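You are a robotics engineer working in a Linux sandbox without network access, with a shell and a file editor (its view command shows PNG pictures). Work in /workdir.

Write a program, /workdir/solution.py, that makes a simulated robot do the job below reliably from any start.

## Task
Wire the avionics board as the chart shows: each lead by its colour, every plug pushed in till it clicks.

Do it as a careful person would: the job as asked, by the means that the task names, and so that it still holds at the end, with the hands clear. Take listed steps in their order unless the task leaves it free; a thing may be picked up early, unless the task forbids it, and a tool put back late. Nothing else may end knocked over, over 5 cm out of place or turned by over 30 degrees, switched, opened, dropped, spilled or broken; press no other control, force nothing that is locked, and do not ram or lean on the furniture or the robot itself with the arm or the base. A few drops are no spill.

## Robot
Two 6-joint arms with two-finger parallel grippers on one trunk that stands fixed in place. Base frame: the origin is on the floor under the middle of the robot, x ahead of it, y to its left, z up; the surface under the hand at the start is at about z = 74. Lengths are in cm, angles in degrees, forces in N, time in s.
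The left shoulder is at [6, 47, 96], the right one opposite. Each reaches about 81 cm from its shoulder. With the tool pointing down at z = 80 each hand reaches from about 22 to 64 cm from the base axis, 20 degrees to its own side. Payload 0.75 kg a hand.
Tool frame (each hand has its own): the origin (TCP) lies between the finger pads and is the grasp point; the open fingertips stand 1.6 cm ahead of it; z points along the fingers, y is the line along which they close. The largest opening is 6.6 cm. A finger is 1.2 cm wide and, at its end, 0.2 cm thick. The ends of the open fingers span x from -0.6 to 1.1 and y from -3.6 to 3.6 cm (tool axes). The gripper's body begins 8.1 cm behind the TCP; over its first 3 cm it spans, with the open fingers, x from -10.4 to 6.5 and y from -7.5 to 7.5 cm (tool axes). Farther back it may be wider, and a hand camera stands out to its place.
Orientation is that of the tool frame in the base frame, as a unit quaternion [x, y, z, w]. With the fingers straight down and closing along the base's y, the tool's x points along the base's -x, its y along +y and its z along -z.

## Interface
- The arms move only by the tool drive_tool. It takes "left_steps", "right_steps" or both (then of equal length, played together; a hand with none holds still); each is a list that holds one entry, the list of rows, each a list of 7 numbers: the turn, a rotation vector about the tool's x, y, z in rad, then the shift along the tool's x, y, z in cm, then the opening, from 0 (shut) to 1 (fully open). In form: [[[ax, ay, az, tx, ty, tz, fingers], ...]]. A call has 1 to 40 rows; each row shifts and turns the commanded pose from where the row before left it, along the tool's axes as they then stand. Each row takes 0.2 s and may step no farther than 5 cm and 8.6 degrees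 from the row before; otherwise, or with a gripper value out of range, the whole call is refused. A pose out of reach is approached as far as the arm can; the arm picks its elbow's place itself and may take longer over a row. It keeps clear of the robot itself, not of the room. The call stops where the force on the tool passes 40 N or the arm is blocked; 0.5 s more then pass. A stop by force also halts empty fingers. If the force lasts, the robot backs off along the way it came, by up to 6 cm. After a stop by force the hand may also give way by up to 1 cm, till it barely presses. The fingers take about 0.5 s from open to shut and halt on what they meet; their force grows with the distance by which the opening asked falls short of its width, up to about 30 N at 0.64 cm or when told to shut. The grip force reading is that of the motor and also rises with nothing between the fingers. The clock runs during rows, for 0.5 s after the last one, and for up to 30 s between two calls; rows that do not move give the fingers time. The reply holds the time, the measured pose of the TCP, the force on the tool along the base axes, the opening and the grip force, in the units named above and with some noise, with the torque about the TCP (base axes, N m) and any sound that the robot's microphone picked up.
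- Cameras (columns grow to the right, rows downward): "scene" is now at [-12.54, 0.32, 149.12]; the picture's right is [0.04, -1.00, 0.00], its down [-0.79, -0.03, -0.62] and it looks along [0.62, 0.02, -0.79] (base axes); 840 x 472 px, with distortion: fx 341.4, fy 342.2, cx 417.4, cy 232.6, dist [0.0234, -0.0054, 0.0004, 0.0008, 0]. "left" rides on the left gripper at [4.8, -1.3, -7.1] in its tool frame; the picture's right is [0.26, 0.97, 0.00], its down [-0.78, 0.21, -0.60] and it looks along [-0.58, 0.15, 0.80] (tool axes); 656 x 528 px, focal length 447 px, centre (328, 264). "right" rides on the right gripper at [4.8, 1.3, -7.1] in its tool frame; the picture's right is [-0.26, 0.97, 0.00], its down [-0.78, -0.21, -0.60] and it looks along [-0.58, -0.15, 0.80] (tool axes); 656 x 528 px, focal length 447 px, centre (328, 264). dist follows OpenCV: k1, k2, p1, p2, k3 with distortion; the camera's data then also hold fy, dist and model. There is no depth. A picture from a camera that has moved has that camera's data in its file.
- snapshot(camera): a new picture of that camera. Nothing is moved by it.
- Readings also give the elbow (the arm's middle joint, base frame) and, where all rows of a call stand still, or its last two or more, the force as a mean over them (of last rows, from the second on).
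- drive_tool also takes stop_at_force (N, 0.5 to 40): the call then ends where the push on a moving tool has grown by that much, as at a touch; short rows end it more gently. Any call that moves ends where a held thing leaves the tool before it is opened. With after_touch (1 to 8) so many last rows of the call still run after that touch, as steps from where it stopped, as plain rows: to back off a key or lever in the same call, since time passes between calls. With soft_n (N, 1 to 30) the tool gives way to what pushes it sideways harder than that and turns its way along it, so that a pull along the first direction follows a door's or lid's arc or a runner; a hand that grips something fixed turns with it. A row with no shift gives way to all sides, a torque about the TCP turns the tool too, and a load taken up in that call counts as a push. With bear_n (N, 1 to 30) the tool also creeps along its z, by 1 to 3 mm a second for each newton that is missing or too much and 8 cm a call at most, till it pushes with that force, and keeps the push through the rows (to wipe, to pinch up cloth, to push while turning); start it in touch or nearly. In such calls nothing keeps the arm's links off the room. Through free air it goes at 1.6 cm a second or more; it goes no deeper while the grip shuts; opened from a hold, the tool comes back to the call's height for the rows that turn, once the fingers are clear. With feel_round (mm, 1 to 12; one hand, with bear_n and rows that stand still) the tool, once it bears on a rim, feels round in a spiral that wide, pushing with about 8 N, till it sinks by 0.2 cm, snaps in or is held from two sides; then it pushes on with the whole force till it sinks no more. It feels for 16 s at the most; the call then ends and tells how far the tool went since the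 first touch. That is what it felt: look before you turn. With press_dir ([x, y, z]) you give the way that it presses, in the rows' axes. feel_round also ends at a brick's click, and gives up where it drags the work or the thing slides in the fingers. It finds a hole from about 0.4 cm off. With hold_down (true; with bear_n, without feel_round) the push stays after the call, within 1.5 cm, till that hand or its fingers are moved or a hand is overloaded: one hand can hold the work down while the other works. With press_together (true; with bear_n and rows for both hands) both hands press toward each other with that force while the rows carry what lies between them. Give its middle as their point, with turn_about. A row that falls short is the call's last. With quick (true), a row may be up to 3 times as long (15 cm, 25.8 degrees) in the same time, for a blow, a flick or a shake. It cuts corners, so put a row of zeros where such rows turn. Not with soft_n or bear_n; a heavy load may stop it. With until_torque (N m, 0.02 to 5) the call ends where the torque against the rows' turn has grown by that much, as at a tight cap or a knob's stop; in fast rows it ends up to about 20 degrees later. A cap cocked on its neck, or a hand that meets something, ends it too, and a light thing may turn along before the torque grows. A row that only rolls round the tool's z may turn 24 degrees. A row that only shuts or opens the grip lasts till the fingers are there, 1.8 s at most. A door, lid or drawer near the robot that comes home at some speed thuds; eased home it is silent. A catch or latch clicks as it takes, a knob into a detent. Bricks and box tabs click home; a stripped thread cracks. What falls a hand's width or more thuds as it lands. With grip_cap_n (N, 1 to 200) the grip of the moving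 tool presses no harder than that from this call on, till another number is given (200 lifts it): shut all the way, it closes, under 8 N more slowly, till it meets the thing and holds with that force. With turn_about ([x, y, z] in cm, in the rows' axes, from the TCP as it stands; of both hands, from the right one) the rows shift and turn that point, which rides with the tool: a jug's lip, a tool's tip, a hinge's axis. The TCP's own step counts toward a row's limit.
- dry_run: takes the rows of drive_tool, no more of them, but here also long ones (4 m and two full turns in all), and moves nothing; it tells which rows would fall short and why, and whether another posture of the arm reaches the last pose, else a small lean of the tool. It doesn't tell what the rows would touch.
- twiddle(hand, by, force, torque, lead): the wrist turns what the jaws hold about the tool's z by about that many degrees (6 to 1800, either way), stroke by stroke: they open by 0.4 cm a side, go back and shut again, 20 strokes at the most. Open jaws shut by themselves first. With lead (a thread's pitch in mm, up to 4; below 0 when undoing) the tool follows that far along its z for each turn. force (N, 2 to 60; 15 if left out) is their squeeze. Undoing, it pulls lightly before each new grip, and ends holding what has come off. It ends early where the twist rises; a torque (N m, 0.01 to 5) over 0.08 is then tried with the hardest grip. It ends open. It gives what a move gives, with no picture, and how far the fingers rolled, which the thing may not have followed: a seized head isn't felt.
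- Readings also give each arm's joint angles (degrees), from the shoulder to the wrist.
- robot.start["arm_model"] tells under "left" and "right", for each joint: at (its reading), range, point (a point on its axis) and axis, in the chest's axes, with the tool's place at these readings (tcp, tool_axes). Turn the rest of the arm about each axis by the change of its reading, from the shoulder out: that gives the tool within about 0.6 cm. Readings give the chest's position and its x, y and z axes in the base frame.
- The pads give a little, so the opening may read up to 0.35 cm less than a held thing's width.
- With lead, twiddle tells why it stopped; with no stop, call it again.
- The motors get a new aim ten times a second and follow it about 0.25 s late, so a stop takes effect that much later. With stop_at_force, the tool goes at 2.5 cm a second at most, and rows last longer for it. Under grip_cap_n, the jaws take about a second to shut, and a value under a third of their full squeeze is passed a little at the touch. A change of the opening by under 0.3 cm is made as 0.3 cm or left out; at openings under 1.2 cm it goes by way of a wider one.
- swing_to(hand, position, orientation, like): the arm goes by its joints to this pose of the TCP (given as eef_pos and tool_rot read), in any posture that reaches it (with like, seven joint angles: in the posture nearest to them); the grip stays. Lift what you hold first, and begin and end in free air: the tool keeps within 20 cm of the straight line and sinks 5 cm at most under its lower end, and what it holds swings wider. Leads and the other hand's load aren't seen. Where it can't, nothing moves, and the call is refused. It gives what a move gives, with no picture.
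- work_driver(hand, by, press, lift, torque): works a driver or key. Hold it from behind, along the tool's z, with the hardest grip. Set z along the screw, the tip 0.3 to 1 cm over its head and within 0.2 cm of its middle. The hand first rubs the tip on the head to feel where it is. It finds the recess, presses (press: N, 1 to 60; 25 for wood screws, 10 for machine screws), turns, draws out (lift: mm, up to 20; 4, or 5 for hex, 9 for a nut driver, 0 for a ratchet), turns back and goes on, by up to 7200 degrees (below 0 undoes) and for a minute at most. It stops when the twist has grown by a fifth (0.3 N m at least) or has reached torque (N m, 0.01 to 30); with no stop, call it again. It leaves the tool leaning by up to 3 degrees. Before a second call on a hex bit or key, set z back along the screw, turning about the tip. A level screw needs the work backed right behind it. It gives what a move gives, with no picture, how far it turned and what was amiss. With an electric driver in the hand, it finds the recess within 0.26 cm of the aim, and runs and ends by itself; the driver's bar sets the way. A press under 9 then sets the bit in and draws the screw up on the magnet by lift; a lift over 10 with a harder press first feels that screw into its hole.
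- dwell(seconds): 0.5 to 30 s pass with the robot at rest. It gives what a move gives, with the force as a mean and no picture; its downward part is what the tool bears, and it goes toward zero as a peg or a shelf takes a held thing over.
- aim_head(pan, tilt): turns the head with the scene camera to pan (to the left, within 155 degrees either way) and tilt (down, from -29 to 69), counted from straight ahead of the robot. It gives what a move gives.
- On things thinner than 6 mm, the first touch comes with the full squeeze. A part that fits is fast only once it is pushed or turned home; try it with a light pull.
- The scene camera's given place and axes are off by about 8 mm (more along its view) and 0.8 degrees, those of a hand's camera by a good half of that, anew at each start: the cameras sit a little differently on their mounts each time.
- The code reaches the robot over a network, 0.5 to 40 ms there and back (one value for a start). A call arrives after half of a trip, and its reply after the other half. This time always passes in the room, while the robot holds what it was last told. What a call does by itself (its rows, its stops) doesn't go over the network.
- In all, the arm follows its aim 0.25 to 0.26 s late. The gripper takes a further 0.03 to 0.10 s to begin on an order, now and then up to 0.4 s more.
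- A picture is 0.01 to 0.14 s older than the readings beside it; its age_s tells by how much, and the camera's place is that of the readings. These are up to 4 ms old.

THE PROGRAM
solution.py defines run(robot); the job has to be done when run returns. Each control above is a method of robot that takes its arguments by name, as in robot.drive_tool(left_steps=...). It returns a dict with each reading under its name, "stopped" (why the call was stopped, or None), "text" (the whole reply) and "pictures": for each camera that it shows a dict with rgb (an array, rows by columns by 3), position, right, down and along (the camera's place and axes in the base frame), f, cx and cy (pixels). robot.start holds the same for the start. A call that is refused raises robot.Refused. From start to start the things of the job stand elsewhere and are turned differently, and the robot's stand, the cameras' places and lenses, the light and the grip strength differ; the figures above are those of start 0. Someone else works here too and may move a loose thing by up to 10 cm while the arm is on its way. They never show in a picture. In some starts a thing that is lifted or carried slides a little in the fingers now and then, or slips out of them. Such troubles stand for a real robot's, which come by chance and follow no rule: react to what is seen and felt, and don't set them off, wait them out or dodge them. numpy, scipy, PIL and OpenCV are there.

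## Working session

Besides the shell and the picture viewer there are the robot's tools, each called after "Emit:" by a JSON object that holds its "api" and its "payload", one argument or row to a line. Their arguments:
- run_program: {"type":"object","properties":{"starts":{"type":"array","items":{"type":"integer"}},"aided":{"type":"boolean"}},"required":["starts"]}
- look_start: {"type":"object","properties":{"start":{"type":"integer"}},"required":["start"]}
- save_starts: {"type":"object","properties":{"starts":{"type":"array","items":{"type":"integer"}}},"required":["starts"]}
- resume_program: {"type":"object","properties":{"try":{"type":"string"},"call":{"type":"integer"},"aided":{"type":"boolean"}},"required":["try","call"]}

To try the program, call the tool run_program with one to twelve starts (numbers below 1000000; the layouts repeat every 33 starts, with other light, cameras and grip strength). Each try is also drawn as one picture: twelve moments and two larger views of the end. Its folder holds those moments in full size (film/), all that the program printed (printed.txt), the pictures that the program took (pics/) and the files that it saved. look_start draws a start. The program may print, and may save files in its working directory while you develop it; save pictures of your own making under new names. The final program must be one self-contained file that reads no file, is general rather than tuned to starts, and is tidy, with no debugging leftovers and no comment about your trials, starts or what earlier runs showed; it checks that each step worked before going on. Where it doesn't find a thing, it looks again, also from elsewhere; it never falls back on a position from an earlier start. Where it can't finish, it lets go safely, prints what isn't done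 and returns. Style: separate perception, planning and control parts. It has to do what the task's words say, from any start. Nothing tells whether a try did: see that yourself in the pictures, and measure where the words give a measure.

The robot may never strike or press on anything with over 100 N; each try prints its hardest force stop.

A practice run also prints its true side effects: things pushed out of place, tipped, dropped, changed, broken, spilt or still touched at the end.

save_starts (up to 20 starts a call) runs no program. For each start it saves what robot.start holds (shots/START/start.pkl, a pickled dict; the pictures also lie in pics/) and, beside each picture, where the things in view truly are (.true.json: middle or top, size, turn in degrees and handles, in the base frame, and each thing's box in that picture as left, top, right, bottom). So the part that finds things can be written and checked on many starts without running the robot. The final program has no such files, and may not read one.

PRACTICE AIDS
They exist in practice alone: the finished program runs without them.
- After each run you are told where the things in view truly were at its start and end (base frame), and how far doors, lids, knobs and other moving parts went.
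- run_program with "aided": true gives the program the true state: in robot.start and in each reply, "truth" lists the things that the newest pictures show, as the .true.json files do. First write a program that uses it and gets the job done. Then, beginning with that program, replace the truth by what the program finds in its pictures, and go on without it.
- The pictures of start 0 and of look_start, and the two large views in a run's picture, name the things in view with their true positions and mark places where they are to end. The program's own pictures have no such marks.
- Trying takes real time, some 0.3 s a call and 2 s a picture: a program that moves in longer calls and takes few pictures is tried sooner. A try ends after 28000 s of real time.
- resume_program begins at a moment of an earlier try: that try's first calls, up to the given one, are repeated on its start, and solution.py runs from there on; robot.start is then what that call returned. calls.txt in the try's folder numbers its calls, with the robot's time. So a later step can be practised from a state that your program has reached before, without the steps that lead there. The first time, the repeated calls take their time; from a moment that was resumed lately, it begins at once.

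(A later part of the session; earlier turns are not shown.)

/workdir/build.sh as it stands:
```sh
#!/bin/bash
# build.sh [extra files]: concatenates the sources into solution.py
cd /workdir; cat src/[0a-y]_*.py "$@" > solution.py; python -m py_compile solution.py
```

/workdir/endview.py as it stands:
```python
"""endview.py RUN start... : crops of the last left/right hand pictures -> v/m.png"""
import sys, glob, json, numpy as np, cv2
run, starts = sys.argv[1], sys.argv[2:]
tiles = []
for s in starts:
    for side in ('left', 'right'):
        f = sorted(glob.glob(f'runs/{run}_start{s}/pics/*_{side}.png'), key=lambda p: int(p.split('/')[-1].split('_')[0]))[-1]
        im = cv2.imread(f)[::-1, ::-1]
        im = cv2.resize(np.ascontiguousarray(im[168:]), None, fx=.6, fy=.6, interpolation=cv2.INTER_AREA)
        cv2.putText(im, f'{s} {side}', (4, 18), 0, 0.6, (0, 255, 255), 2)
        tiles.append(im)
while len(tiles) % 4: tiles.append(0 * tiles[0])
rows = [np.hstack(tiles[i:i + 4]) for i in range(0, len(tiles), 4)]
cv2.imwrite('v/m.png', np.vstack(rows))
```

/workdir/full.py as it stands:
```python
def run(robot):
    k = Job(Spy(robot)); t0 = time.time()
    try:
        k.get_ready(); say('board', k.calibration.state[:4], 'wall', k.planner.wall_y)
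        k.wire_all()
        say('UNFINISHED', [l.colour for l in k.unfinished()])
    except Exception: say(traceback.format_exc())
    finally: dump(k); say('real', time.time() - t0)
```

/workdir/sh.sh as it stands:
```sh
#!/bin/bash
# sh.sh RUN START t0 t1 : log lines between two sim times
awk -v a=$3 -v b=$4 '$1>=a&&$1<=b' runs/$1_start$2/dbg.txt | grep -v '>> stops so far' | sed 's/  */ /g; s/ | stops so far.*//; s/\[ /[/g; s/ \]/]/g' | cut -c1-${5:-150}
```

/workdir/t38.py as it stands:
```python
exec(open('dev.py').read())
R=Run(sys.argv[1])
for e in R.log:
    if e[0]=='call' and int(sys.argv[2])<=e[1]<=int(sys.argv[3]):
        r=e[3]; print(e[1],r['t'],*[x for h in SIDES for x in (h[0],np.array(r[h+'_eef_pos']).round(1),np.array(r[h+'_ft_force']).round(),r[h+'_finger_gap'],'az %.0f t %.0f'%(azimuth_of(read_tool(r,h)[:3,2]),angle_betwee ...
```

```bash
cd /workdir; ./sh.sh 032 71 655 700 170 | head -40; python t38.py 032_start71 433 439 | cut -c1-200
```

```text
 662 c429 pic 107 mark 0.97 at [44.81 -9.17 92.39] moved [0.38 -0.41 0.] tilt 2 roll 16
 663 c431 pic 108 mark 0.95 at [44.84 -9.32 92.42] moved [0.4 -0.57 0.02] tilt 2 roll 16
 663 c431 TAKE_HANGING purple left cord
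 667 c434 pic 109 mark 0.99 at [44.83 -9.14 92.76] moved [-0.01 0.18 0.34] tilt 3 roll -1
 670 c436 closed left 0.09 grip [0.29 0. 0.85] slant 75 az -81 
 670 c436 PLAN purple
 670 c436 plan 14.5 right TILT SENSOR {'right': 'plug', 'left': 'cord'}
 670 c436 PLUG_IN purple right TILT SENSOR
 674 c437 >> stopped in row 10 (right hand): the held thing left the tool; the commanded pose is now the measured one
 674 c437 !! purple lead: a move was stopped: stopped in row 10 (right hand): the held thing left the tool; the commanded pose is now the measured one
 674 c437 RECOVER purple
 679 c440 PLAN purple
 679 c440 plan 14.0 right TILT SENSOR {'right': 'plug', 'left': 'cord'}
 679 c440 PASS_LOOSE_PLUG purple left
 687 c443 pic 110 NO purple expected [39.65 5.56 92.31]
 691 c445 pic 111 NO purple expected [39.65 5.56 92.31]
433 667.3 l [44.8 -3.6 94.7] [-2.  4.  1.] 3.98 az -79 t 77 r [ 40.4 -11.1 113.6] [1. 2. 0.] 1.59 az 14 t 31
435 668.6 l [45.7 -7.8 98.6] [-3.  3.  1.] 3.98 az -80 t 79 r [ 40.4 -11.1 113.6] [1. 2. 0.] 1.59 az 14 t 31
436 669.6 l [45.8 -8.  98.6] [-4.  3.  1.] 0.09 az -80 t 79 r [ 40.4 -11.1 113.6] [ 2.  1. -1.] 1.59 az 14 t 31
437 674.0 l [46.4 -9.8 92.8] [ 1. -0. -0.] 0.09 az -79 t 77 r [ 40.4 -18.   87. ] [ 0. -0. -1.] 0.0 az 1 t 54
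438 674.9 l [46.4 -9.8 92.8] [-1.  1.  0.] 0.09 az -79 t 77 r [ 40.4 -18.   87. ] [1. 0. 0.] 2.0 az 1 t 54
439 676.1 l [46.4 -9.8 92.8] [1. 1. 0.] 0.09 az -79 t 77 r [ 37.7 -17.9  91. ] [ 2.  2. -1.] 2.0 az 1 t 54
```

```bash
cd /workdir; cat src/0_head.py src/b_models.py src/d_plugs.py
```

```text
"""Wires the avionics board with two arms.

One hand lifts a lead by a plug, the other takes the end that then hangs free, and both plugs are pushed
home from above. The hand cameras calibrate the arms on the board's sockets and measure every plug.
"""
from dataclasses import dataclass, replace
from itertools import permutations, product

import cv2
import numpy as np
from scipy.spatial.transform import Rotation

# =============================================================================
# What the things of the job and the gripper are like
# =============================================================================

SIDES = ("left", "right")
OTHER = {"left": "right", "right": "left"}
OUTWARD = {"left": 1, "right": -1}

# The board's frame lies in the plane of the sockets, amid the flight controller's; x points away from the robot.
SOCKETS = {
    "CH1": (2, 4.8), "CH2": (2, 1.6), "CH3": (2, -1.6), "CH4": (2, -4.8),
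    "RADIO": (-2, 4.8), "SERVO V": (-2, 1.6), "LOGIC V": (-2, -1.6), "SENSOR": (-2, -4.8),
    "AILERON": (7, 15), "ELEVATOR": (7, 5), "RUDDER": (7, -5), "FLAP": (7, -15),
    "5 V": (-8.4, 2.6), "6 V": (-8.4, -2.6), "RECEIVER": (-7.6, 15), "TILT SENSOR": (-7.6, -15),
}
SOCKET_HEIGHT, PLATE_DEPTH, PLATE_HALF = 3.2, 2.1, (11.6, 20.4)
# Each module's top: middle, half size and colour.
MODULES = [
    ((-0.3, 0), (4.1, 7.2), (150, 186, 157)), ((-8.4, 0), (2.2, 5), (197, 191, 170)),
    ((-7.65, 15), (2.25, 3), (175, 164, 194)), ((-7.65, -15), (2.25, 3), (167, 190, 211)),
    *(((6.7, y), (1.8, 2.4), (197, 198, 195)) for y in (15, 5, -5, -15)),
]
USUAL_TABLE_Z = 74.0
CORD_LENGTH, CORD_WIDTH, BODY_LENGTH, RELIEF_LENGTH, PLAY = 23.0, 0.35, 2.6, 0.9, 0.075


def floor_depth(board, place):
    """How far under the sockets' plane a thing comes to lie at a place."""
    at = carry(inverse(board), place)[:2]
    if any((abs(at - middle) < size).all() for middle, size, _ in MODULES):
        return 0
    return PLATE_DEPTH if (abs(at) < PLATE_HALF).all() else SOCKET_HEIGHT


def ring(radius, z):
    turn = np.linspace(0, 2 * np.pi, 20, endpoint=False)
    return np.column_stack([radius * np.cos(turn), radius * np.sin(turn), np.full(20, z)])


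def slab(half_x, half_y, z):
    return np.array([(x, y, z) for x in (-half_x, half_x) for y in (-half_y, half_y)], float)


class Plug:
    """A kind of plug. Its frame is on the shoulder that meets the socket; z runs to the tip, y along its width."""

    def __init__(self, thickness, width, pin_thickness, pin_width, pin_length):
        self.thickness, self.width, self.pin_length = thickness, width, pin_length
        self.round = thickness == width
        r, back = width / 2, -BODY_LENGTH
        if self.round:
            body = [ring(r - 0.04, 0), ring(r, -0.05), ring(r, back + 0.25), ring(r - 0.1, back)]
            pin = [ring(pin_width / 2, 0), ring(pin_width / 2, pin_length - 0.35), ring(pin_width / 4, pin_length)]
            self.mouth = ring(pin_width / 2 + PLAY, 0)
        else:
            body = [slab(thickness / 2 - x, r - y, z) for inset, x, y in ((0, .1, .1), (.1, 0, .1), (.1, .1, 0))
                    for z in (-inset, back + inset)]
            pin = [slab(pin_thickness / 2, pin_width / 2, z) for z in (0, pin_length - 0.3)]
            pin.append(slab(pin_thickness / 4, pin_width / 2, pin_length))
            self.mouth = slab(pin_thickness / 2 + PLAY, pin_width / 2 + PLAY, 0)
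        relief = [ring(0.35, back), ring(0.25, back - RELIEF_LENGTH)]
        self.parts = [np.vstack(part) for part in (body, relief, pin)]
        self.tip = np.array([0, 0, pin_length])


JACK, BARREL, USB = Plug(1.2, 1.2, 0.35, 0.35, 1.4), Plug(1.2, 1.2, 0.55, 0.55, 1.0), Plug(1.0, 1.7, 0.45, 1.22, 0.9)
MIDDLE = np.array([0, 0, -BODY_LENGTH / 2])
CORD_END = np.array([0, 0, -BODY_LENGTH - RELIEF_LENGTH])


@dataclass(frozen=True)
class Lead:
    colour: str
    plug: Plug
    sockets: tuple


# The chart, in an order that leaves the way to each socket free: the far row first.
CHART = (
    Lead("orange", JACK, ("CH3", "ELEVATOR")), Lead("green", JACK, ("CH2", "RUDDER")),
    Lead("yellow", JACK, ("CH1", "AILERON")), Lead("blue", JACK, ("CH4", "FLAP")),
    Lead("white", USB, ("RADIO", "RECEIVER")), Lead("purple", USB, ("SENSOR", "TILT SENSOR")),
    Lead("red", BARREL, ("SERVO V", "6 V")), Lead("black", BARREL, ("LOGIC V", "5 V")),
)
# Hue and its tolerance in degrees, and the least saturation.
HUES = {"red": (1, 11, 0.42), "orange": (24, 9, 0.55), "yellow": (50, 11, 0.5), "green": (140, 20, 0.47),
        "blue": (219, 18, 0.45), "purple": (270, 20, 0.36)}

FULL_GAP, FINGER_MARGIN = 6.6, 0.65
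# Sections of a finger along the tool's z: its span in x, and in y from the gripping plane outward.
FINGER = ((1.71, (-0.23, 0.78), (0.01, 0.2)), (-2.0, (-1.56, 1.48), (0.38, 1.96)), (-5.2, (-3.0, 2.6), (0.7, 3.3)))


def finger_parts(gap, first=0):
    """The two fingers between a section and the next, as convex parts in the tool's frame."""
    return [np.array([(x, sign * (gap / 2 + y), z) for z, xs, ys in FINGER[first:first + 2] for x in xs for y in ys])
            for sign in (1, -1)]


def gripper_balls(side, gap):
    """The gripper as rows of centre (tool frame) and radius."""
    edges = ((1.55, -0.1, 0.63, 0.1, 0.17), (0.9, -0.25, 0.65, 0.3, 0.3), (0.1, -0.4, 0.65, 0.55, 0.45),
             (-0.9, -0.55, 0.65, 0.85, 0.65), (-2.1, -0.8, 0.7, 1.15, 0.85), (-3.6, -1.4, 1.3, 1.1, 1.0),
             (-5.2, -2.0, 2.0, 1.1, 1.1), (-6.7, -1.8, 1.4, 1.1, 1.1))
    fingers = [(x, sign * (gap / 2 + y), z, r) for z, *xs, y, r in edges for x in xs for sign in (1, -1)]
    rail = [(x, y, -8.6, 1.6) for x in (-1.5, 0.3) for y in np.linspace(-6.1, 6.1, 7)]
    camera = [(5.4, -1.3 * OUTWARD[side], -8.0, 1.4), (3.2, -1.3 * OUTWARD[side], -8.8, 1.0)]
    housing = [(x, y, z, 1.7) for x, z in ((-10.1, -11.7), (-7.7, -12.6)) for y in (-0.9, 0.9)]
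    wrist = [(-4.8, 0, -12.5, 2.0), (0, 0, -12, 3.2), (0, 0, -15.5, 3.2), (0, 0, -19.5, 3.4)]
    return np.array(fingers + rail + camera + housing + wrist)

# =============================================================================
# Perception: plugs
# =============================================================================

def likeness(rgb, colour):
    """How like a lead's colour each pixel is, 0 to 1."""
    red, green, blue = rgb[..., 0], rgb[..., 1], rgb[..., 2]
    value = np.maximum(np.maximum(red, green), blue)
    chroma = value - np.minimum(np.minimum(red, green), blue)
    saturation = chroma / (value + 6)
    if colour == "white":
        return ramp(saturation, 0.26, 0.16) * np.interp(value, (38, 62, 130), (0, 0.65, 1))
    if colour == "black":
        return ramp(value, 85, 55) * ramp(chroma, 20, 11)
    hue, tolerance, least = HUES[colour]
    turn = np.degrees(np.arctan2((green - blue) * 0.866, red - (green + blue) / 2)) - hue
    return ramp(np.abs((turn + 180) % 360 - 180), 1.4 * tolerance, 0.7 * tolerance) * ramp(saturation, least - 0.08, least + 0.04)


def is_mat(rgb):
    return (rgb[..., 1] > 1.18 * rgb[..., 0]) & (rgb[..., 1] > rgb[..., 2])


@dataclass
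class Sighting:
    """A plug's pose, with the covariance of a twist of it and a mark from 0 to 1 for how well it was seen."""
    pose: np.ndarray
    covariance: np.ndarray
    mark: float = 0.0

    @property
    def middle(self):
        return carry(self.pose, MIDDLE)


class EdgeMaps:
    """For each of 16 directions, where a shrunk picture has the edge of something in a lead's colour."""
    PAD = 64

    def __init__(self, picture, colour, scale):
        self.scale = scale
        rgb = cv2.resize(picture.rgb, None, fx=scale, fy=scale, interpolation=cv2.INTER_AREA)
        hidden = cv2.resize(picture.hidden, rgb.shape[1::-1], interpolation=cv2.INTER_NEAREST) > 0
        like = likeness(rgb, colour).astype(np.float32)
        self.size = np.array(like.shape[::-1])
        smooth = ramp(cv2.morphologyEx(rgb, cv2.MORPH_GRADIENT, None).max(2), 50, 20)
        self.inside = self.padded(like * (smooth if colour == "white" else 1), hidden, 0.6)
        steps = [np.abs(self.behind(rgb, k) - self.behind(rgb, k + 8)).sum(2) for k in range(8)]
        edges = [self.behind(like, k) * ramp(steps[k % 8] - steps[(k + 4) % 8], 12, 45) for k in range(16)]
        self.edges = [self.padded(cv2.dilate(edge, None), hidden, 0.35) for edge in edges]

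    @staticmethod
    def behind(image, direction):
        """What lies just behind each pixel, going in one of the directions."""
        move = np.c_[np.eye(2), 1.5 * heading(22.5 * direction)[:2]]
        return cv2.warpAffine(image, move, image.shape[1::-1], borderMode=cv2.BORDER_REPLICATE)

    def padded(self, image, hidden, neutral):
        return np.pad(np.where(hidden, neutral, image).astype(np.float32), self.PAD, constant_values=neutral)

    def scores(self, picture, plug, T, low, high):
        """How well a plug that looks as at T fits with its middle at each pixel from low to high, 0 to 255."""
        middle = picture.pixels(carry(T, MIDDLE))
        points, normals, part = outline(picture, plug.parts, T, 60)
        points, normals = points[part < 2], normals[part < 2]
        directions = np.rint(np.arctan2(normals[:, 1], normals[:, 0]) * 8 / np.pi).astype(int) % 16
        core = [MIDDLE + 0.6 * (point - MIDDLE) for point in points[::3]]

        def mean(images, places):
            total = np.zeros((high - low)[::-1], np.float32)
            for image, pixel in zip(images, picture.pixels(carry(T, places))):
                x, y = low + self.PAD + np.clip(np.rint((pixel - middle) * self.scale).astype(int), -self.PAD, self.PAD)
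                total += image[y:y + total.shape[0], x:x + total.shape[1]]
            return total / len(places)

        return np.uint8(255 * mean([self.edges[k] for k in directions], points) * mean([self.inside] * len(core), core))


def search_plug(picture, lead, guesses, radius, count=3):
    """Rough poses (camera frame) where the picture shows a plug like one of the guesses, within radius of the first.

    For each of the best places it gives the few most likely turns.
    """
    middle = carry(guesses[0], MIDDLE)
    if middle[2] < 4:
        return []
    density = picture.focal / middle[2]
    maps = EdgeMaps(picture, lead.colour, min(1.0, 13 / density))
    centre, reach = picture.pixels(middle) * maps.scale, radius * density * maps.scale
    low, high = (np.clip(centre + d, 0, maps.size).astype(int) for d in (-reach, reach + 1))
    if (high <= low).any():
        return []
    scores = np.array([maps.scores(picture, lead.plug, T, low, high) for T in guesses])
    turns, span, found = np.array([T[:3, :3].ravel() for T in guesses]), int(0.7 * density * maps.scale), []
    best = scores.max(0)
    for _ in range(count):
        if best.max() < 50:
            break
        place = np.array(np.unravel_index(best.argmax(), best.shape))
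        (top, left), (bottom, right) = np.maximum(place - span, 0), place + span + 1
        near, least = scores[:, top:bottom, left:right].copy(), 0.7 * best.max()
        for _ in range(3):
            if near.max() < least:
                break
            k, y, x = np.unravel_index(near.argmax(), near.shape)
            was, pixel = carry(guesses[k], MIDDLE), (low + [left + x, top + y] + 0.5) / maps.scale - 0.5
            found.append(shifted(guesses[k], np.r_[(pixel - picture.centre) / picture.focal, 1] * was[2] - was))
            near[turns @ turns[k] > 1 + 2 * np.cos(0.4)] = 0
        cv2.circle(best, (int(place[1]), int(place[0])), 2 * span, 0, -1)
    return found


def cord_evidence(picture, lead, T):
    """How clearly a cord of the lead's colour leaves a plug at T in the camera's frame, 0 to 1."""
    end, middle = carry(T, [CORD_END, MIDDLE])
    density, origin = picture.focal / end[2], picture.pixels(end) @ [1, 1j]
    ways = np.exp(1j * (np.angle(origin - picture.pixels(middle) @ [1, 1j]) + np.radians(np.arange(-60, 61, 6))))
    spots = [origin + density * ways[:, None] * (np.linspace(0.3, 1.8, 8) + 1j * aside) for aside in (0, 0.42, -0.42)]
    grids = [np.stack([spot.real, spot.imag], -1) for spot in spots]
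    cord, *sides = (sample(picture.rgb, grid) for grid in grids)
    contrast = np.min([np.linalg.norm(cord - side, axis=2) for side in sides], 0)
    evidence = np.sqrt(likeness(cord, lead.colour)) * ramp(contrast, 6, 20)
    return np.where(picture.shows(grids[0]), evidence, 0.5).mean(1).max()


def fit_plug(picture, lead, prior, covariance, start):
    """Sighting in the camera's frame that comes of fitting the plug's outline from a rough pose."""
    def belongs(inner, outer, part):
        metal = 0.5 * ramp(np.ptp(inner, axis=-1) / (inner.max(-1) + 6), 0.4, 0.25)
        like_in, like_out = likeness(inner, lead.colour), likeness(outer, lead.colour)
        return np.where(part == 2, metal, np.maximum(ramp(like_in - like_out, 0.1, 0.6), 0.55 * like_in))

    density = picture.focal / carry(start, MIDDLE)[2]
    reaches = [max(3, round(density * size)) for size in (0.25, 0.15, 0.08)]
    T, covariance, support = fit_outline(picture, lead.plug.parts, prior, covariance, belongs, reaches, start,
                                         depth=int(np.clip(0.15 * density, 2, 7)))
    core = picture.pixels(carry(T, MIDDLE + 0.6 * (lead.plug.parts[0] - MIDDLE)))
    core = core[picture.shows(core)]
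    filled = likeness(lookup(picture.rgb, core), lead.colour).mean() if len(core) > 3 else 0.0
    mark = np.r_[support, cord_evidence(picture, lead, T)] @ [0.5, 0.22, 0.08, 0.2] * ramp(filled, 0.2, 0.7)
    return Sighting(T, covariance, float(mark))


def turned_about_middle(T, rotvec):
    return T @ pose(None, MIDDLE) @ pose(rotation(rotvec)) @ pose(None, -MIDDLE)


def likely_poses(T, covariance):
    """Poses in the camera's frame that cover the looks which a plug may have, T first."""
    def steps(variance, step, most):
        count = min(most, int(2.2 * np.sqrt(variance) / step + 0.5))
        return step * np.array(sorted(range(-count, count + 1), key=abs))

    middle = carry(T, MIDDLE)
    sight = T[:3, :3].T @ unit(middle)
    level, crosswise, turning = unit(sight * [1, 1, 0]), unit(np.cross(sight, UP)), covariance[3:, 3:]
    return [shifted(nudged(turned_about_middle(T, level * turn + crosswise * lean), np.r_[0, 0, 0, UP * roll]), middle * np.expm1(far))
            for far in steps(sight @ covariance[:3, :3] @ sight / (middle @ middle), 0.12, 1)
            for turn in steps(level @ turning @ level, 0.17, 8)
            for lean in steps(crosswise @ turning @ crosswise, 0.45, 3)
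            for roll in steps(turning[2, 2], 0.5, 3)]


def find_plug(picture, lead, expected, widenings=(), least=0.45):
    """The best sighting of a plug near where it is expected, or None. The search is widened till the plug shows clearly."""
    prior, best = inverse(picture.pose) @ expected.pose, (least, None)
    for stage, widening in enumerate((0, *widenings)):
        covariance = expected.covariance + widening
        radius = 0.5 + 3 * np.sqrt(np.diag(covariance)[:3].max())
        free = np.r_[1, 1, 1, 1, 1, not lead.plug.round]
        starts = search_plug(picture, lead, likely_poses(prior, covariance * np.outer(free, free)), radius)
        for start in starts if stage else [*starts, prior]:
            seen = fit_plug(picture, lead, prior, covariance, start)
            miss = twist_between(prior, seen.pose)
            best = max(best, (seen.mark - 0.008 * miss @ np.linalg.solve(covariance, miss) - 0.05 * stage, seen), key=first)
        if best[0] > 0.82:
            break
    return best[1] and Sighting(picture.pose @ best[1].pose, best[1].covariance, best[1].mark)


def lying_pose(middle, direction, on_edge):
    """Pose of a plug that lies level, flat or on its narrow side."""
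    direction = unit(direction * [1, 1, 0])
    return pose(frame_along(direction, UP if on_edge else np.cross(direction, UP)), middle) @ pose(None, -MIDDLE)


def lies_on_edge(plug, T):
    return not plug.round and abs(T[2, 1]) > 0.7


def resting_place(picture, pixel, height, board):
    """Where a point is that shows at a pixel and lies at a height over a module, the plate or the table."""
    for depth in (0, PLATE_DEPTH, SOCKET_HEIGHT):
        place = picture.on_level(pixel, board[2, 3] - depth + height)
        if floor_depth(board, place) <= depth:
            return place


def on_mat_or_board(picture, place, board):
    around = place + ring(3, -0.5)
    pixels = picture.project(around)
    fitting = is_mat(lookup(picture.rgb, pixels)) | [floor_depth(board, point) < SOCKET_HEIGHT for point in around]
    return 2 * np.sum(fitting & picture.shows(pixels)) > picture.shows(pixels).sum()


def lying_plugs(picture, lead, board):
    """All sightings of a lead's plugs that lie about, best first."""
    plug, to_camera = lead.plug, inverse(picture.pose)
    centre = picture.on_level(picture.centre, board[2, 3] - PLATE_DEPTH)
    guesses = [to_camera @ lying_pose(centre, heading(a), on_edge) for on_edge in {False, not plug.round} for a in range(0, 360, 10)]
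    fits, found = [], []
    for T in search_plug(picture, lead, guesses, 60, 8):
        rough = picture.pose @ T
        on_edge = lies_on_edge(plug, rough)
        middle = resting_place(picture, picture.pixels(carry(T, MIDDLE)), (plug.width if on_edge else plug.thickness) / 2, board)
        T = to_camera @ lying_pose(middle, rough[:3, 2], on_edge)
        seen = fit_plug(picture, lead, T, lying_doubt(on_edge, 0.4, 1, 10, 4), T)
        fits.append(Sighting(picture.pose @ seen.pose, seen.covariance, seen.mark - 0.04 * on_edge))
    for seen in sorted(fits, key=lambda sighting: -sighting.mark):
        if seen.mark > 0.68 and all(np.linalg.norm(seen.middle - other.middle) > 3 for other in found):
            found.append(seen)
    return [seen for seen in found if on_mat_or_board(picture, seen.middle, board)]


def lying_doubt(on_edge, height, place, turn_deg, lean_deg):
    if on_edge:
        return spread((place, height, place), (lean_deg, turn_deg, lean_deg))
    return spread((height, place, place), (turn_deg, lean_deg, lean_deg))


def clutter(picture, lead, sighting, shift=0.0, margin=FINGER_MARGIN):
    """The area that another lead covers where fingers come down a margin off a lying plug's sides, shift nearer its pin."""
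    along = unit(sighting.pose[:3, 2] * [1, 1, 0])
    offsets = np.arange(0.35, margin + 0.46, 0.1) + lead.plug.width / 2
    points = [sighting.middle - 0.4 * UP + a * along + b * np.cross(along, UP)
              for a in shift + np.arange(-0.6, 0.61, 0.1) for b in np.r_[offsets, -offsets]]
    pixels = picture.project(points)
    colours, shown = lookup(picture.rgb, pixels), picture.shows(pixels)
    return max(0.01 * np.sum((likeness(colours, other.colour) > 0.5) & shown) for other in CHART if other is not lead)


def clear_grip(picture, lead, sighting):
    """The shift, the margin and the rise that keep the fingers off other leads: one whose cord is spun rolls away."""
    if clutter(picture, lead, sighting) < 0.1:
        return 0.0, FINGER_MARGIN, 0.0
    options = product((0.0, 0.35, -0.6), (FINGER_MARGIN, 0.35), (0.25,))
    return min(options, key=lambda option: clutter(picture, lead, sighting, *option[:2]))


def follow_cord(picture, lead, sighting):
    """How far a lying lead shows unbroken from this plug on, and the lead that lies over it there, if any."""
    own = ((likeness(picture.rgb, lead.colour) > 0.3) & (picture.hidden == 0)).astype(np.uint8)
    middle = picture.project(sighting.middle)
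    cv2.line(own, *(tuple(map(int, pixel)) for pixel in (middle, picture.project(carry(sighting.pose, CORD_END)))), 1, 3)
    labels = cv2.connectedComponents(own)[1]
    pixels = np.argwhere(labels == lookup(labels, middle))[:, ::-1]
    distances = np.linalg.norm(picture.on_level(pixels, sighting.middle[2]) - sighting.middle, axis=1)
    around = pixels[distances.argmax()] + np.array(list(product(range(-5, 6), repeat=2)))
    if distances.max() > CORD_LENGTH + 2 or not picture.shows(around).all():
        return CORD_LENGTH, None
    shares = [(np.mean(likeness(lookup(picture.rgb, around), other.colour) > 0.4), other) for other in CHART if other is not lead]
    return distances.max(), max([(0.12, None)] + shares, key=first)[1]
```

```bash
cd /workdir; ./build.sh dbg.py full.py
```

```text
(no output)
```

Emit:
{"api": "run_program", "payload": {
  "starts": [102,112,115,116,121,123,126,127,128,129,130,131]
}}

```text
start 102: the program ran to its end; ended at 833 s after 524 calls; force stops 0; side effects: none; picture: runs/033_start102/film.png
truly, at the start (base frame, cm): yellow lead middle [39.2, 27.9, 74.3]; yellow plug middle [25.2, 28.2, 74.6], turned -94.0 degrees; yellow plug middle [53.1, 26.7, 74.6], turned -93.0 degrees; green lead middle [37.0, -27.1, 74.3]; green plug middle [23.1, -25.8, 74.6], turned -93.0 degrees; green plug middle [50.9, -27.4, 74.6], turned -93.0 degrees; orange lead middle [48.3, 38.6, 74.3]; orange plug middle [34.4, 37.8, 74.6], turned -89.0 degrees; orange plug middle [62.3, 38.3, 74.6], turned -89.0 degrees; blue lead middle [37.9, -39.8, 74.3]; blue plug middle [24.0, -39.7, 74.6], turned -90.0 degrees; blue plug middle [51.4, -36.8, 74.6], turned -75.0 degrees; white lead middle [39.8, 22.9, 74.3]; white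 plug middle [26.0, 23.2, 74.5], turned -94.0 degrees; white plug middle [53.4, 21.5, 74.5], turned -94.0 degrees; red lead middle [50.9, -40.1, 74.3]
truly, at the end (base frame, cm): yellow lead middle [51.2, 5.0, 82.9]; yellow plug middle [50.3, 11.0, 78.3], turned -100.0 degrees; yellow plug middle [45.3, 0.8, 78.3], turned 131.0 degrees; green lead middle [51.4, -5.2, 81.4]; green plug middle [50.3, -9.0, 78.3], turned -80.0 degrees; green plug middle [45.3, -2.4, 78.3], turned -32.0 degrees; orange lead middle [51.2, -3.9, 81.0]; orange plug middle [50.3, 1.0, 78.3], turned -101.0 degrees; orange plug middle [45.3, -5.6, 78.3], turned 105.0 degrees; blue lead middle [51.2, -13.8, 81.9]; blue plug middle [50.3, -19.0, 78.3], turned -120.0 degrees; blue plug middle [45.3, -8.8, 78.3], turned 29.0 degrees; white lead middle [41.8, 6.4, 81.6]; white plug middle [41.3, 0.8, 78.5], turned -90.0 degrees; white plug middle [35.7, 11.0, 78.5], turned -90.0 degrees; red lead middle [41.3, -4.2, 79.7]

start 112: the program ran to its end; ended at 853 s after 540 calls; force stops 0; side effects: none; picture: runs/033_start112/film.png
truly, at the start (base frame, cm): yellow lead middle [41.9, 21.1, 74.4]; yellow plug middle [28.1, 19.2, 74.6], turned -86.0 degrees; yellow plug middle [55.9, 21.4, 74.6], turned -92.0 degrees; green lead middle [39.9, -30.9, 74.3]; green plug middle [25.9, -30.0, 74.6], turned -91.0 degrees; green plug middle [53.8, -30.6, 74.6], turned -91.0 degrees; orange lead middle [40.3, 37.4, 74.3]; orange plug middle [26.4, 36.7, 74.6], turned -89.0 degrees; orange plug middle [54.3, 37.0, 74.6], turned -89.0 degrees; blue lead middle [41.8, -39.8, 74.3]; blue plug middle [27.9, -39.0, 74.6], turned -91.0 degrees; blue plug middle [55.8, -39.5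, 74.6], turned -91.0 degrees; white lead middle [48.7, 21.0, 74.3]; white plug middle [35.2, 23.0, 74.5], turned -95.0 degrees; white plug middle [61.8, 17.0, 74.5], turned -102.0 degrees; red lead middle [42.0, -48.5, 74.3]
truly, at the end (base frame, cm): yellow lead middle [51.2, 5.0, 83.1]; yellow plug middle [50.3, 11.0, 78.3], turned -101.0 degrees; yellow plug middle [45.3, 0.8, 78.3], turned 130.0 degrees; green lead middle [51.4, -5.2, 81.4]; green plug middle [50.3, -9.0, 78.3], turned -80.0 degrees; green plug middle [45.3, -2.4, 78.3], turned -33.0 degrees; orange lead middle [51.2, -3.8, 81.0]; orange plug middle [50.3, 1.0, 78.3], turned -104.0 degrees; orange plug middle [45.3, -5.6, 78.3], turned 117.0 degrees; blue lead middle [51.2, -13.7, 82.0]; blue plug middle [50.3, -19.0, 78.3], turned -119.0 degrees; blue plug middle [45.3, -8.8, 78.3], turned 26.0 degrees; white lead middle [41.5, 7.7, 82.6]; white plug middle [35.7, 11.0, 78.6], turned -91.0 degrees; white plug middle [41.3, 0.8, 78.5], turned -90.0 degrees; red lead middle [41.2, -4.2, 80.2]

start 115: the program ran to its end; ended at 819 s after 508 calls; force stops 0; side effects: none; picture: runs/033_start115/film.png
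truly, at the start (base frame, cm): yellow lead middle [53.0, 28.7, 74.3]; yellow plug middle [39.0, 28.5, 74.6], turned -92.0 degrees; yellow plug middle [66.9, 27.7, 74.6], turned -92.0 degrees; green lead middle [50.6, -34.2, 74.3]; green plug middle [37.6, -29.3, 74.6], turned -107.0 degrees; green plug middle [64.1, -37.6, 74.6], turned -103.0 degrees; orange lead middle [49.7, 39.7, 74.3]; orange plug middle [35.9, 41.9, 74.6], turned -102.0 degrees; orange plug middle [63.3, 36.3, 74.6], turned -102.0 degrees; blue lead middle [41.8, -40.0, 74.3]; blue plug middle [27.9, -39.7, 74.6], turned -89.0 degrees; blue plug middle [55.7, -39.1, 74.6], turned -89.0 degrees; white lead middle [53.7, 21.9, 74.3]; white plug middle [40.1, 23.4, 74.5], turned -99.0 degrees; white plug middle [67.2, 19.3, 74.5], turned -99.0 degrees; red lead middle [43.5, -47.1, 74.3]
truly, at the end (base frame, cm): yellow lead middle [51.1, 4.9, 83.1]; yellow plug middle [50.3, 11.0, 78.3], turned -100.0 degrees; yellow plug middle [45.3, 0.8, 78.3], turned 133.0 degrees; green lead middle [51.4, -5.0, 81.9]; green plug middle [50.3, -9.0, 78.3], turned -81.0 degrees; green plug middle [45.3, -2.4, 78.3], turned -34.0 degrees; orange lead middle [51.5, -3.6, 81.7]; orange plug middle [50.3, 1.0, 78.3], turned -100.0 degrees; orange plug middle [45.3, -5.6, 78.3], turned 126.0 degrees; blue lead middle [51.3, -13.7, 81.8]; blue plug middle [50.3, -19.0, 78.3], turned -118.0 degrees; blue plug middle [45.3, -8.8, 78.3], turned 31.0 degrees; white lead middle [41.4, 6.1, 80.9]; white plug middle [41.2, 0.8, 78.5], turned -90.0 degrees; white plug middle [35.7, 11.0, 78.5], turned -90.0 degrees; red lead middle [41.2, -4.1, 80.2]

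start 116: the program ran to its end; ended at 912 s after 583 calls; force stops 1, the hardest at 44 N; side effects: none; picture: runs/033_start116/film.png
truly, at the start (base frame, cm): yellow lead middle [49.0, 31.3, 74.3]; yellow plug middle [35.5, 27.8, 74.6], turned -78.0 degrees; yellow plug middle [62.8, 33.6, 74.6], turned -78.0 degrees; green lead middle [37.3, -26.3, 74.3]; green plug middle [23.7, -23.1, 74.6], turned -101.0 degrees; green plug middle [51.1, -28.3, 74.6], turned -101.0 degrees; orange lead middle [41.3, 41.0, 74.3]; orange plug middle [27.6, 38.2, 74.6], turned -81.0 degrees; orange plug middle [55.1, 42.7, 74.6], turned -81.0 degrees; blue lead middle [38.1, -33.9, 74.3]; blue plug middle [24.1, -33.5, 74.6], turned -89.0 degrees; blue plug middle [52.0, -33.1, 74.6], turned -89.0 degrees; white lead middle [38.4, 22.4, 74.3]; white plug middle [24.7, 22.6, 74.5], turned -94.0 degrees; white plug middle [52.1, 21.7, 74.5], turned -90.0 degrees; red lead middle [41.4, -44.6, 74.3]
truly, at the end (base frame, cm): yellow lead middle [51.3, 5.0, 82.8]; yellow plug middle [50.3, 11.0, 78.3], turned -100.0 degrees; yellow plug middle [45.3, 0.8, 78.3], turned 131.0 degrees; green lead middle [51.4, -5.4, 81.7]; green plug middle [50.3, -9.0, 78.2], turned -80.0 degrees; green plug middle [45.3, -2.4, 78.3], turned -45.0 degrees; orange lead middle [51.3, -3.9, 81.5]; orange plug middle [50.3, 1.0, 78.3], turned -101.0 degrees; orange plug middle [45.3, -5.6, 78.3], turned 109.0 degrees; blue lead middle [51.3, -13.8, 82.0]; blue plug middle [50.3, -19.0, 78.3], turned -120.0 degrees; blue plug middle [45.3, -8.8, 78.3], turned 29.0 degrees; white lead middle [41.7, 6.7, 82.3]; white plug middle [41.3, 0.8, 78.5], turned -90.0 degrees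; white plug middle [35.7, 11.0, 78.5], turned -91.0 degrees; red lead middle [39.9, -2.6, 80.2]

start 121: the program ran to its end; ended at 893 s after 550 calls; force stops 0; side effects: none; picture: runs/033_start121/film.png
truly, at the start (base frame, cm): yellow lead middle [50.3, 20.4, 74.3]; yellow plug middle [36.3, 20.6, 74.6], turned -93.0 degrees; yellow plug middle [64.2, 19.0, 74.6], turned -93.0 degrees; green lead middle [47.7, -34.1, 74.3]; green plug middle [33.8, -32.7, 74.6], turned -93.0 degrees; green plug middle [61.6, -34.2, 74.6], turned -93.0 degrees; orange lead middle [56.4, 33.6, 74.3]; orange plug middle [42.8, 30.2, 74.6], turned -78.0 degrees; orange plug middle [70.2, 35.8, 74.6], turned -78.0 degrees; blue lead middle [46.7, -42.1, 74.3]; blue plug middle [32.9, -42.9, 74.6], turned -89.0 degrees; blue plug middle [60.3, -39.8, 74.6], turned -90.0 degrees; white lead middle [45.4, 13.8, 74.3]; white plug middle [32.0, 11.0, 74.5], turned -81.0 degrees; white plug middle [59.0, 15.4, 74.5], turned -81.0 degrees; red lead middle [51.1, -49.7, 74.3]
truly, at the end (base frame, cm): yellow lead middle [56.1, 0.0, 83.1]; yellow plug middle [55.3, 6.0, 78.3], turned -98.0 degrees; yellow plug middle [50.3, -4.2, 78.3], turned 123.0 degrees; green lead middle [56.4, -9.4, 82.4]; green plug middle [55.3, -14.0, 78.3], turned -80.0 degrees; green plug middle [50.3, -7.4, 78.3], turned 19.0 degrees; orange lead middle [56.2, -9.1, 82.4]; orange plug middle [55.3, -4.0, 78.3], turned -121.0 degrees; orange plug middle [50.3, -10.6, 78.3], turned 147.0 degrees; blue lead middle [53.3, -18.9, 83.3]; blue plug middle [50.3, -13.8, 78.3], turned -19.0 degrees; blue plug middle [55.3, -24.0, 78.3], turned -105.0 degrees; white lead middle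 [44.3, 3.5, 81.6]; white plug middle [46.3, -4.2, 78.5], turned 90.0 degrees; white plug middle [40.6, 6.0, 78.5], turned -90.0 degrees; red lead middle [46.3, -9.1, 80.3]

start 123: the program ran to its end; ended at 903 s after 566 calls; force stops 0; side effects: none; picture: runs/033_start123/film.png
truly, at the start (base frame, cm): yellow lead middle [55.2, 23.8, 74.3]; yellow plug middle [41.5, 26.5, 74.6], turned -103.0 degrees; yellow plug middle [68.6, 20.0, 74.6], turned -103.0 degrees; green lead middle [45.7, -27.7, 74.3]; green plug middle [31.8, -26.1, 74.6], turned -94.0 degrees; green plug middle [59.7, -28.1, 74.6], turned -94.0 degrees; orange lead middle [52.1, 39.5, 74.3]; orange plug middle [38.1, 40.0, 74.6], turned -95.0 degrees; orange plug middle [65.9, 37.8, 74.6], turned -95.0 degrees; blue lead middle [49.6, -39.8, 74.3]; blue plug middle [35.6, -40.2, 74.6], turned -86.0 degrees; blue plug middle [63.4, -38.3, 74.6], turned -86.0 degrees; white lead middle [54.6, 18.8, 74.3]; white plug middle [41.1, 21.1, 74.5], turned -102.0 degrees; white plug middle [67.9, 15.5, 74.5], turned -102.0 degrees; red lead middle [42.6, -48.7, 74.3]
truly, at the end (base frame, cm): yellow lead middle [56.1, 5.1, 83.0]; yellow plug middle [55.3, 11.0, 78.3], turned -91.0 degrees; yellow plug middle [50.3, 0.8, 78.3], turned 126.0 degrees; green lead middle [56.4, -4.4, 82.5]; green plug middle [55.3, -9.0, 78.3], turned -81.0 degrees; green plug middle [50.3, -2.4, 78.3], turned 26.0 degrees; orange lead middle [56.4, -3.6, 82.4]; orange plug middle [55.3, 1.0, 78.3], turned -110.0 degrees; orange plug middle [50.3, -5.6, 78.3], turned 119.0 degrees; blue lead middle [53.6, -14.5, 82.8]; blue plug middle [50.3, -8.8, 78.3], turned -25.0 degrees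; blue plug middle [55.3, -19.0, 78.3], turned 168.0 degrees; white lead middle [41.5, 7.0, 80.5]; white plug middle [46.3, 0.8, 78.5], turned -91.0 degrees; white plug middle [40.7, 11.0, 78.5], turned -90.0 degrees; red lead middle [46.2, -4.1, 80.2]

start 126: the program ran to its end; ended at 906 s after 558 calls; force stops 1, the hardest at 47 N; side effects: none; picture: runs/033_start126/film.png
truly, at the start (base frame, cm): yellow lead middle [42.4, 30.1, 74.3]; yellow plug middle [28.4, 28.9, 74.6], turned -87.0 degrees; yellow plug middle [56.3, 30.2, 74.6], turned -87.0 degrees; green lead middle [38.4, -29.4, 74.3]; green plug middle [24.4, -29.5, 74.6], turned -87.0 degrees; green plug middle [52.3, -28.2, 74.6], turned -87.0 degrees; orange lead middle [44.0, 37.9, 74.3]; orange plug middle [30.3, 35.2, 74.6], turned -79.0 degrees; orange plug middle [57.9, 39.4, 74.6], turned -81.0 degrees; blue lead middle [44.1, -39.0, 74.3]; blue plug middle [30.1, -38.9, 74.6], turned -88.0 degrees; blue plug middle [58.0, -37.9, 74.6], turned -88.0 degrees; white lead middle [36.0, 19.3, 74.3]; white plug middle [22.3, 17.9, 74.5], turned -86.0 degrees; white plug middle [49.7, 19.7, 74.5], turned -86.0 degrees; red lead middle [43.3, -44.1, 74.3]
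truly, at the end (base frame, cm): yellow lead middle [46.2, 4.9, 82.9]; yellow plug middle [45.3, 11.0, 78.3], turned -102.0 degrees; yellow plug middle [40.3, 0.8, 78.3], turned 123.0 degrees; green lead middle [46.4, -5.3, 81.5]; green plug middle [45.3, -9.0, 78.3], turned -79.0 degrees; green plug middle [40.3, -2.4, 78.3], turned -40.0 degrees; orange lead middle [43.5, -5.2, 79.9]; orange plug middle [40.3, -5.6, 78.3], turned 177.0 degrees; orange plug middle [45.3, 1.0, 78.3], turned 150.0 degrees; blue lead middle [46.3, -13.7, 82.0]; blue plug middle [45.3, -19.0, 78.2], turned -122.0 degrees; blue plug middle [40.3, -8.8, 78.3], turned 36.0 degrees; white lead middle [30.3, 5.8, 80.8]; white plug middle [30.7, 11.0, 78.5], turned 90.0 degrees; white plug middle [36.3, 0.8, 78.5], turned 89.0 degrees; red lead middle [35.5, -3.3, 79.6]

start 127: the program ran to its end; ended at 1128 s after 746 calls; force stops 0; side effects: none; picture: runs/033_start127/film.png
truly, at the start (base frame, cm): yellow lead middle [51.1, 21.0, 74.3]; yellow plug middle [37.3, 19.0, 74.6], turned -84.0 degrees; yellow plug middle [65.0, 22.0, 74.6], turned -84.0 degrees; green lead middle [54.7, -39.2, 74.4]; green plug middle [41.8, -33.9, 74.6], turned -108.0 degrees; green plug middle [68.0, -43.4, 74.6], turned -109.0 degrees; orange lead middle [45.8, 31.6, 74.3]; orange plug middle [31.8, 31.2, 74.6], turned -91.0 degrees; orange plug middle [59.7, 30.8, 74.6], turned -91.0 degrees; blue lead middle [45.7, -43.7, 74.3]; blue plug middle [31.8, -43.0, 74.6], turned -90.0 degrees; blue plug middle [59.7, -43.2, 74.6], turned -90.0 degrees; white lead middle [43.6, 16.2, 74.3]; white plug middle [30.0, 14.4, 74.5], turned -85.0 degrees; white plug middle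 [57.3, 16.9, 74.5], turned -85.0 degrees; red lead middle [42.0, -50.8, 74.3]
truly, at the end (base frame, cm): yellow lead middle [52.3, 1.2, 79.8]; yellow plug middle [50.3, -4.2, 78.3], turned -155.0 degrees; yellow plug middle [55.3, 6.0, 78.2], turned 79.0 degrees; green lead middle [56.4, -9.4, 82.4]; green plug middle [55.3, -14.0, 78.3], turned -80.0 degrees; green plug middle [50.3, -7.4, 78.3], turned 2.0 degrees; orange lead middle [56.2, -9.2, 82.6]; orange plug middle [55.3, -4.0, 78.3], turned -121.0 degrees; orange plug middle [50.3, -10.6, 78.3], turned 104.0 degrees; blue lead middle [53.4, -19.1, 82.6]; blue plug middle [50.3, -13.8, 78.3], turned -22.0 degrees; blue plug middle [55.3, -24.0, 78.3], turned -153.0 degrees; white lead middle [45.7, 1.8, 84.8]; white plug middle [40.7, 6.0, 78.5], turned -91.0 degrees; white plug middle [46.3, -4.2, 78.5], turned 91.0 degrees; red lead middle [45.7, -8.2, 80.0]

start 128: the program ran to its end; ended at 879 s after 556 calls; force stops 0; side effects: none; picture: runs/033_start128/film.png
truly, at the start (base frame, cm): yellow lead middle [40.7, 20.9, 74.4]; yellow plug middle [28.8, 13.9, 74.6], turned -66.0 degrees; yellow plug middle [53.8, 25.4, 74.6], turned -77.0 degrees; green lead middle [57.6, -28.0, 74.3]; green plug middle [43.6, -28.1, 74.6], turned -87.0 degrees; green plug middle [71.5, -26.8, 74.6], turned -87.0 degrees; orange lead middle [42.9, 38.7, 74.3]; orange plug middle [29.7, 34.4, 74.6], turned -75.0 degrees; orange plug middle [56.5, 42.0, 74.6], turned -74.0 degrees; blue lead middle [42.5, -35.6, 74.3]; blue plug middle [28.6, -37.3, 74.6], turned -81.0 degrees; blue plug middle [56.2, -32.8, 74.6], turned -81.0 degrees; white lead middle [46.8, 21.5, 74.3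]; white plug middle [33.2, 22.0, 74.5], turned -86.0 degrees; white plug middle [60.1, 19.0, 74.5], turned -91.0 degrees; red lead middle [45.7, -44.2, 74.3]
truly, at the end (base frame, cm): yellow lead middle [55.5, 5.2, 84.4]; yellow plug middle [50.3, 0.8, 78.3], turned -85.0 degrees; yellow plug middle [55.3, 11.0, 78.3], turned 92.0 degrees; green lead middle [56.4, -5.0, 81.4]; green plug middle [55.3, -9.0, 78.3], turned -79.0 degrees; green plug middle [50.3, -2.4, 78.3], turned -24.0 degrees; orange lead middle [56.4, -2.9, 81.2]; orange plug middle [55.3, 1.0, 78.3], turned -111.0 degrees; orange plug middle [50.3, -5.6, 78.3], turned -143.0 degrees; blue lead middle [55.1, -14.5, 81.4]; blue plug middle [50.3, -8.8, 78.3], turned -21.0 degrees; blue plug middle [55.3, -19.0, 78.3], turned -97.0 degrees; white lead middle [46.4, 7.9, 82.3]; white plug middle [40.7, 11.0, 78.5], turned -90.0 degrees; white plug middle [46.3, 0.8, 78.5], turned -90.0 degrees; red lead middle [45.6, -6.9, 84.0]

start 129: the program ran to its end; ended at 818 s after 507 calls; force stops 0; side effects: none; picture: runs/033_start129/film.png
truly, at the start (base frame, cm): yellow lead middle [41.4, 28.3, 74.3]; yellow plug middle [27.5, 28.0, 74.6], turned -91.0 degrees; yellow plug middle [55.3, 27.4, 74.6], turned -91.0 degrees; green lead middle [44.0, -28.4, 74.3]; green plug middle [30.0, -28.7, 74.6], turned -86.0 degrees; green plug middle [57.8, -26.8, 74.6], turned -86.0 degrees; orange lead middle [40.2, 37.6, 74.3]; orange plug middle [26.3, 36.6, 74.6], turned -88.0 degrees; orange plug middle [54.2, 37.5, 74.6], turned -88.0 degrees; blue lead middle [47.8, -37.4, 74.4]; blue plug middle [34.6, -42.2, 74.6], turned -64.0 degrees; blue plug middle [60.9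, -32.7, 74.6], turned -75.0 degrees; white lead middle [35.7, 21.2, 74.3]; white plug middle [22.2, 18.5, 74.5], turned -81.0 degrees; white plug middle [49.3, 22.9, 74.5], turned -81.0 degrees; red lead middle [37.0, -46.0, 74.3]
truly, at the end (base frame, cm): yellow lead middle [46.2, 5.0, 82.9]; yellow plug middle [45.3, 11.0, 78.3], turned -101.0 degrees; yellow plug middle [40.3, 0.8, 78.3], turned 120.0 degrees; green lead middle [46.4, -5.2, 81.3]; green plug middle [45.3, -9.0, 78.3], turned -81.0 degrees; green plug middle [40.3, -2.4, 78.3], turned -34.0 degrees; orange lead middle [43.1, -4.3, 79.0]; orange plug middle [40.3, -5.6, 78.3], turned 179.0 degrees; orange plug middle [45.3, 1.0, 78.2], turned 125.0 degrees; blue lead middle [46.3, -13.9, 82.1]; blue plug middle [45.3, -19.0, 78.3], turned -145.0 degrees; blue plug middle [40.3, -8.8, 78.3], turned 41.0 degrees; white lead middle [30.6, 5.7, 80.5]; white plug middle [36.3, 0.8, 78.5], turned -90.0 degrees; white plug middle [30.7, 11.0, 78.5], turned -90.0 degrees; red lead middle [35.8, -3.3, 80.2]

start 130: the program ran to its end; ended at 914 s after 545 calls; force stops 0; side effects: none; picture: runs/033_start130/film.png
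truly, at the start (base frame, cm): yellow lead middle [38.6, 22.8, 74.3]; yellow plug middle [24.8, 21.2, 74.6], turned -78.0 degrees; yellow plug middle [52.5, 22.7, 74.6], turned -83.0 degrees; green lead middle [38.6, -32.8, 74.3]; green plug middle [25.4, -28.1, 74.6], turned -107.0 degrees; green plug middle [52.1, -36.5, 74.6], turned -107.0 degrees; orange lead middle [40.4, 33.0, 74.3]; orange plug middle [26.4, 33.3, 74.6], turned -94.0 degrees; orange plug middle [54.3, 31.6, 74.6], turned -94.0 degrees; blue lead middle [52.7, -46.9, 74.3]; blue plug middle [38.8, -47.4, 74.6], turned -86.0 degrees; blue plug middle [66.6, -45.3, 74.6], turned -86.0 degrees; white lead middle [52.6, 21.3, 74.3]; white plug middle [39.4, 17.6, 74.5], turned -76.0 degrees; white plug middle [66.0, 24.0, 74.5], turned -76.0 degrees; red lead middle [39.4, -52.3, 74.3]
truly, at the end (base frame, cm): yellow lead middle [50.7, -0.3, 83.6]; yellow plug middle [50.3, 6.0, 78.3], turned -164.0 degrees; yellow plug middle [45.3, -4.2, 78.3], turned 164.0 degrees; green lead middle [51.3, -8.9, 82.5]; green plug middle [45.3, -7.4, 78.3], turned 176.0 degrees; green plug middle [50.3, -14.0, 78.3], turned 100.0 degrees; orange lead middle [51.2, -8.8, 81.2]; orange plug middle [50.3, -4.0, 78.3], turned -110.0 degrees; orange plug middle [45.3, -10.6, 78.3], turned 105.0 degrees; blue lead middle [49.9, -20.1, 81.4]; blue plug middle [45.3, -13.8, 78.3], turned -20.0 degrees; blue plug middle [50.3, -24.0, 78.3], turned 51.0 degrees; white lead middle [41.3, 2.9, 82.3]; white plug middle [35.7, 6.0, 78.5], turned -91.0 degrees; white plug middle [41.3, -4.2, 78.5], turned -90.0 degrees; red lead middle [41.3, -8.8, 82.5]

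start 131: the program ran to its end; ended at 898 s after 562 calls; force stops 0; side effects: none; picture: runs/033_start131/film.png
truly, at the start (base frame, cm): yellow lead middle [47.1, 26.2, 74.4]; yellow plug middle [33.3, 24.4, 74.6], turned -88.0 degrees; yellow plug middle [61.1, 26.6, 74.6], turned -91.0 degrees; green lead middle [44.2, -28.7, 74.3]; green plug middle [30.6, -25.5, 74.6], turned -101.0 degrees; green plug middle [58.0, -30.8, 74.6], turned -101.0 degrees; orange lead middle [43.7, 36.8, 74.3]; orange plug middle [29.7, 37.4, 74.6], turned -95.0 degrees; orange plug middle [57.5, 35.1, 74.6], turned -95.0 degrees; blue lead middle [44.7, -39.7, 74.3]; blue plug middle [30.8, -38.9, 74.6], turned -91.0 degrees; blue plug middle [58.6, -39.4, 74.6], turned -91.0 degrees; white lead middle [53.8, 23.0, 74.3]; white plug middle [40.1, 22.3, 74.5], turned -92.0 degrees; white plug middle [67.5, 22.6, 74.5], turned -94.0 degrees; red lead middle [44.7, -46.5, 74.3]
truly, at the end (base frame, cm): yellow lead middle [56.3, 5.1, 82.6]; yellow plug middle [55.3, 11.0, 78.3], turned -91.0 degrees; yellow plug middle [50.3, 0.8, 78.3], turned 142.0 degrees; green lead middle [56.5, -5.2, 81.9]; green plug middle [55.3, -9.0, 78.3], turned -80.0 degrees; green plug middle [50.3, -2.4, 78.3], turned -5.0 degrees; orange lead middle [56.4, -3.8, 81.7]; orange plug middle [55.3, 1.0, 78.3], turned -102.0 degrees; orange plug middle [50.3, -5.6, 78.2], turned 121.0 degrees; blue lead middle [56.2, -13.8, 82.0]; blue plug middle [55.3, -19.0, 78.3], turned -121.0 degrees; blue plug middle [50.3, -8.8, 78.3], turned 21.0 degrees; white lead middle [46.4, 7.8, 82.1]; white plug middle [40.7, 11.0, 78.5], turned -90.0 degrees; white plug middle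 [46.3, 0.8, 78.5], turned -90.0 degrees; red lead middle [46.1, -4.3, 79.6]
```

```bash
cd /workdir; for s in 102 112 115 116 121 123 126 127 128 129 130 131; do echo "== $s $(grep -c 'heard: snap' runs/033_start$s/dbg.txt) snaps"; grep -h "!!\|UNFIN\|Error\|UNPLUG\|thud\|pop\|leant" runs/033_start$s/dbg.txt | cut -c1-130 | sed 's/  */ /g' | head -24; done; python endview.py 033 102 112 115 116 121 123 126 127 128 129 130 131
```

```text
== 102 16 snaps
 833 c524 UNFINISHED []
== 112 16 snaps
 853 c540 UNFINISHED []
== 115 16 snaps
 818 c508 UNFINISHED []
== 116 16 snaps
 721 c459 !! red lead: a push was stopped: stopped in row 3 (left hand): the force on the tool passed its limit at 44 N (the read
 728 c466 !! red lead: the plug has shifted in the fingers
 912 c583 UNFINISHED []
== 121 16 snaps
 893 c550 UNFINISHED []
== 123 16 snaps
 903 c566 UNFINISHED []
== 126 16 snaps
 599 c368 !! purple lead: a push was stopped: stopped in row 3 (left hand): the force on the tool passed its limit at 47 N (the r
 608 c377 !! purple lead: the plug has shifted in the fingers
 906 c558 UNFINISHED []
== 127 17 snaps
 704 c451 !! purple lead: the plug doesn't go into TILT SENSOR
 765 c513 !! purple lead: no click from TILT SENSOR
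 771 c520 !! purple lead: the plug has shifted in the fingers
 790 c526 UNPLUG purple SENSOR plug
 803 c537 >> heard: pop
 1128 c746 UNFINISHED []
== 128 16 snaps
 879 c556 UNFINISHED []
== 129 16 snaps
 818 c507 UNFINISHED []
== 130 16 snaps
 914 c545 UNFINISHED []
== 131 16 snaps
 898 c562 UNFINISHED []
```

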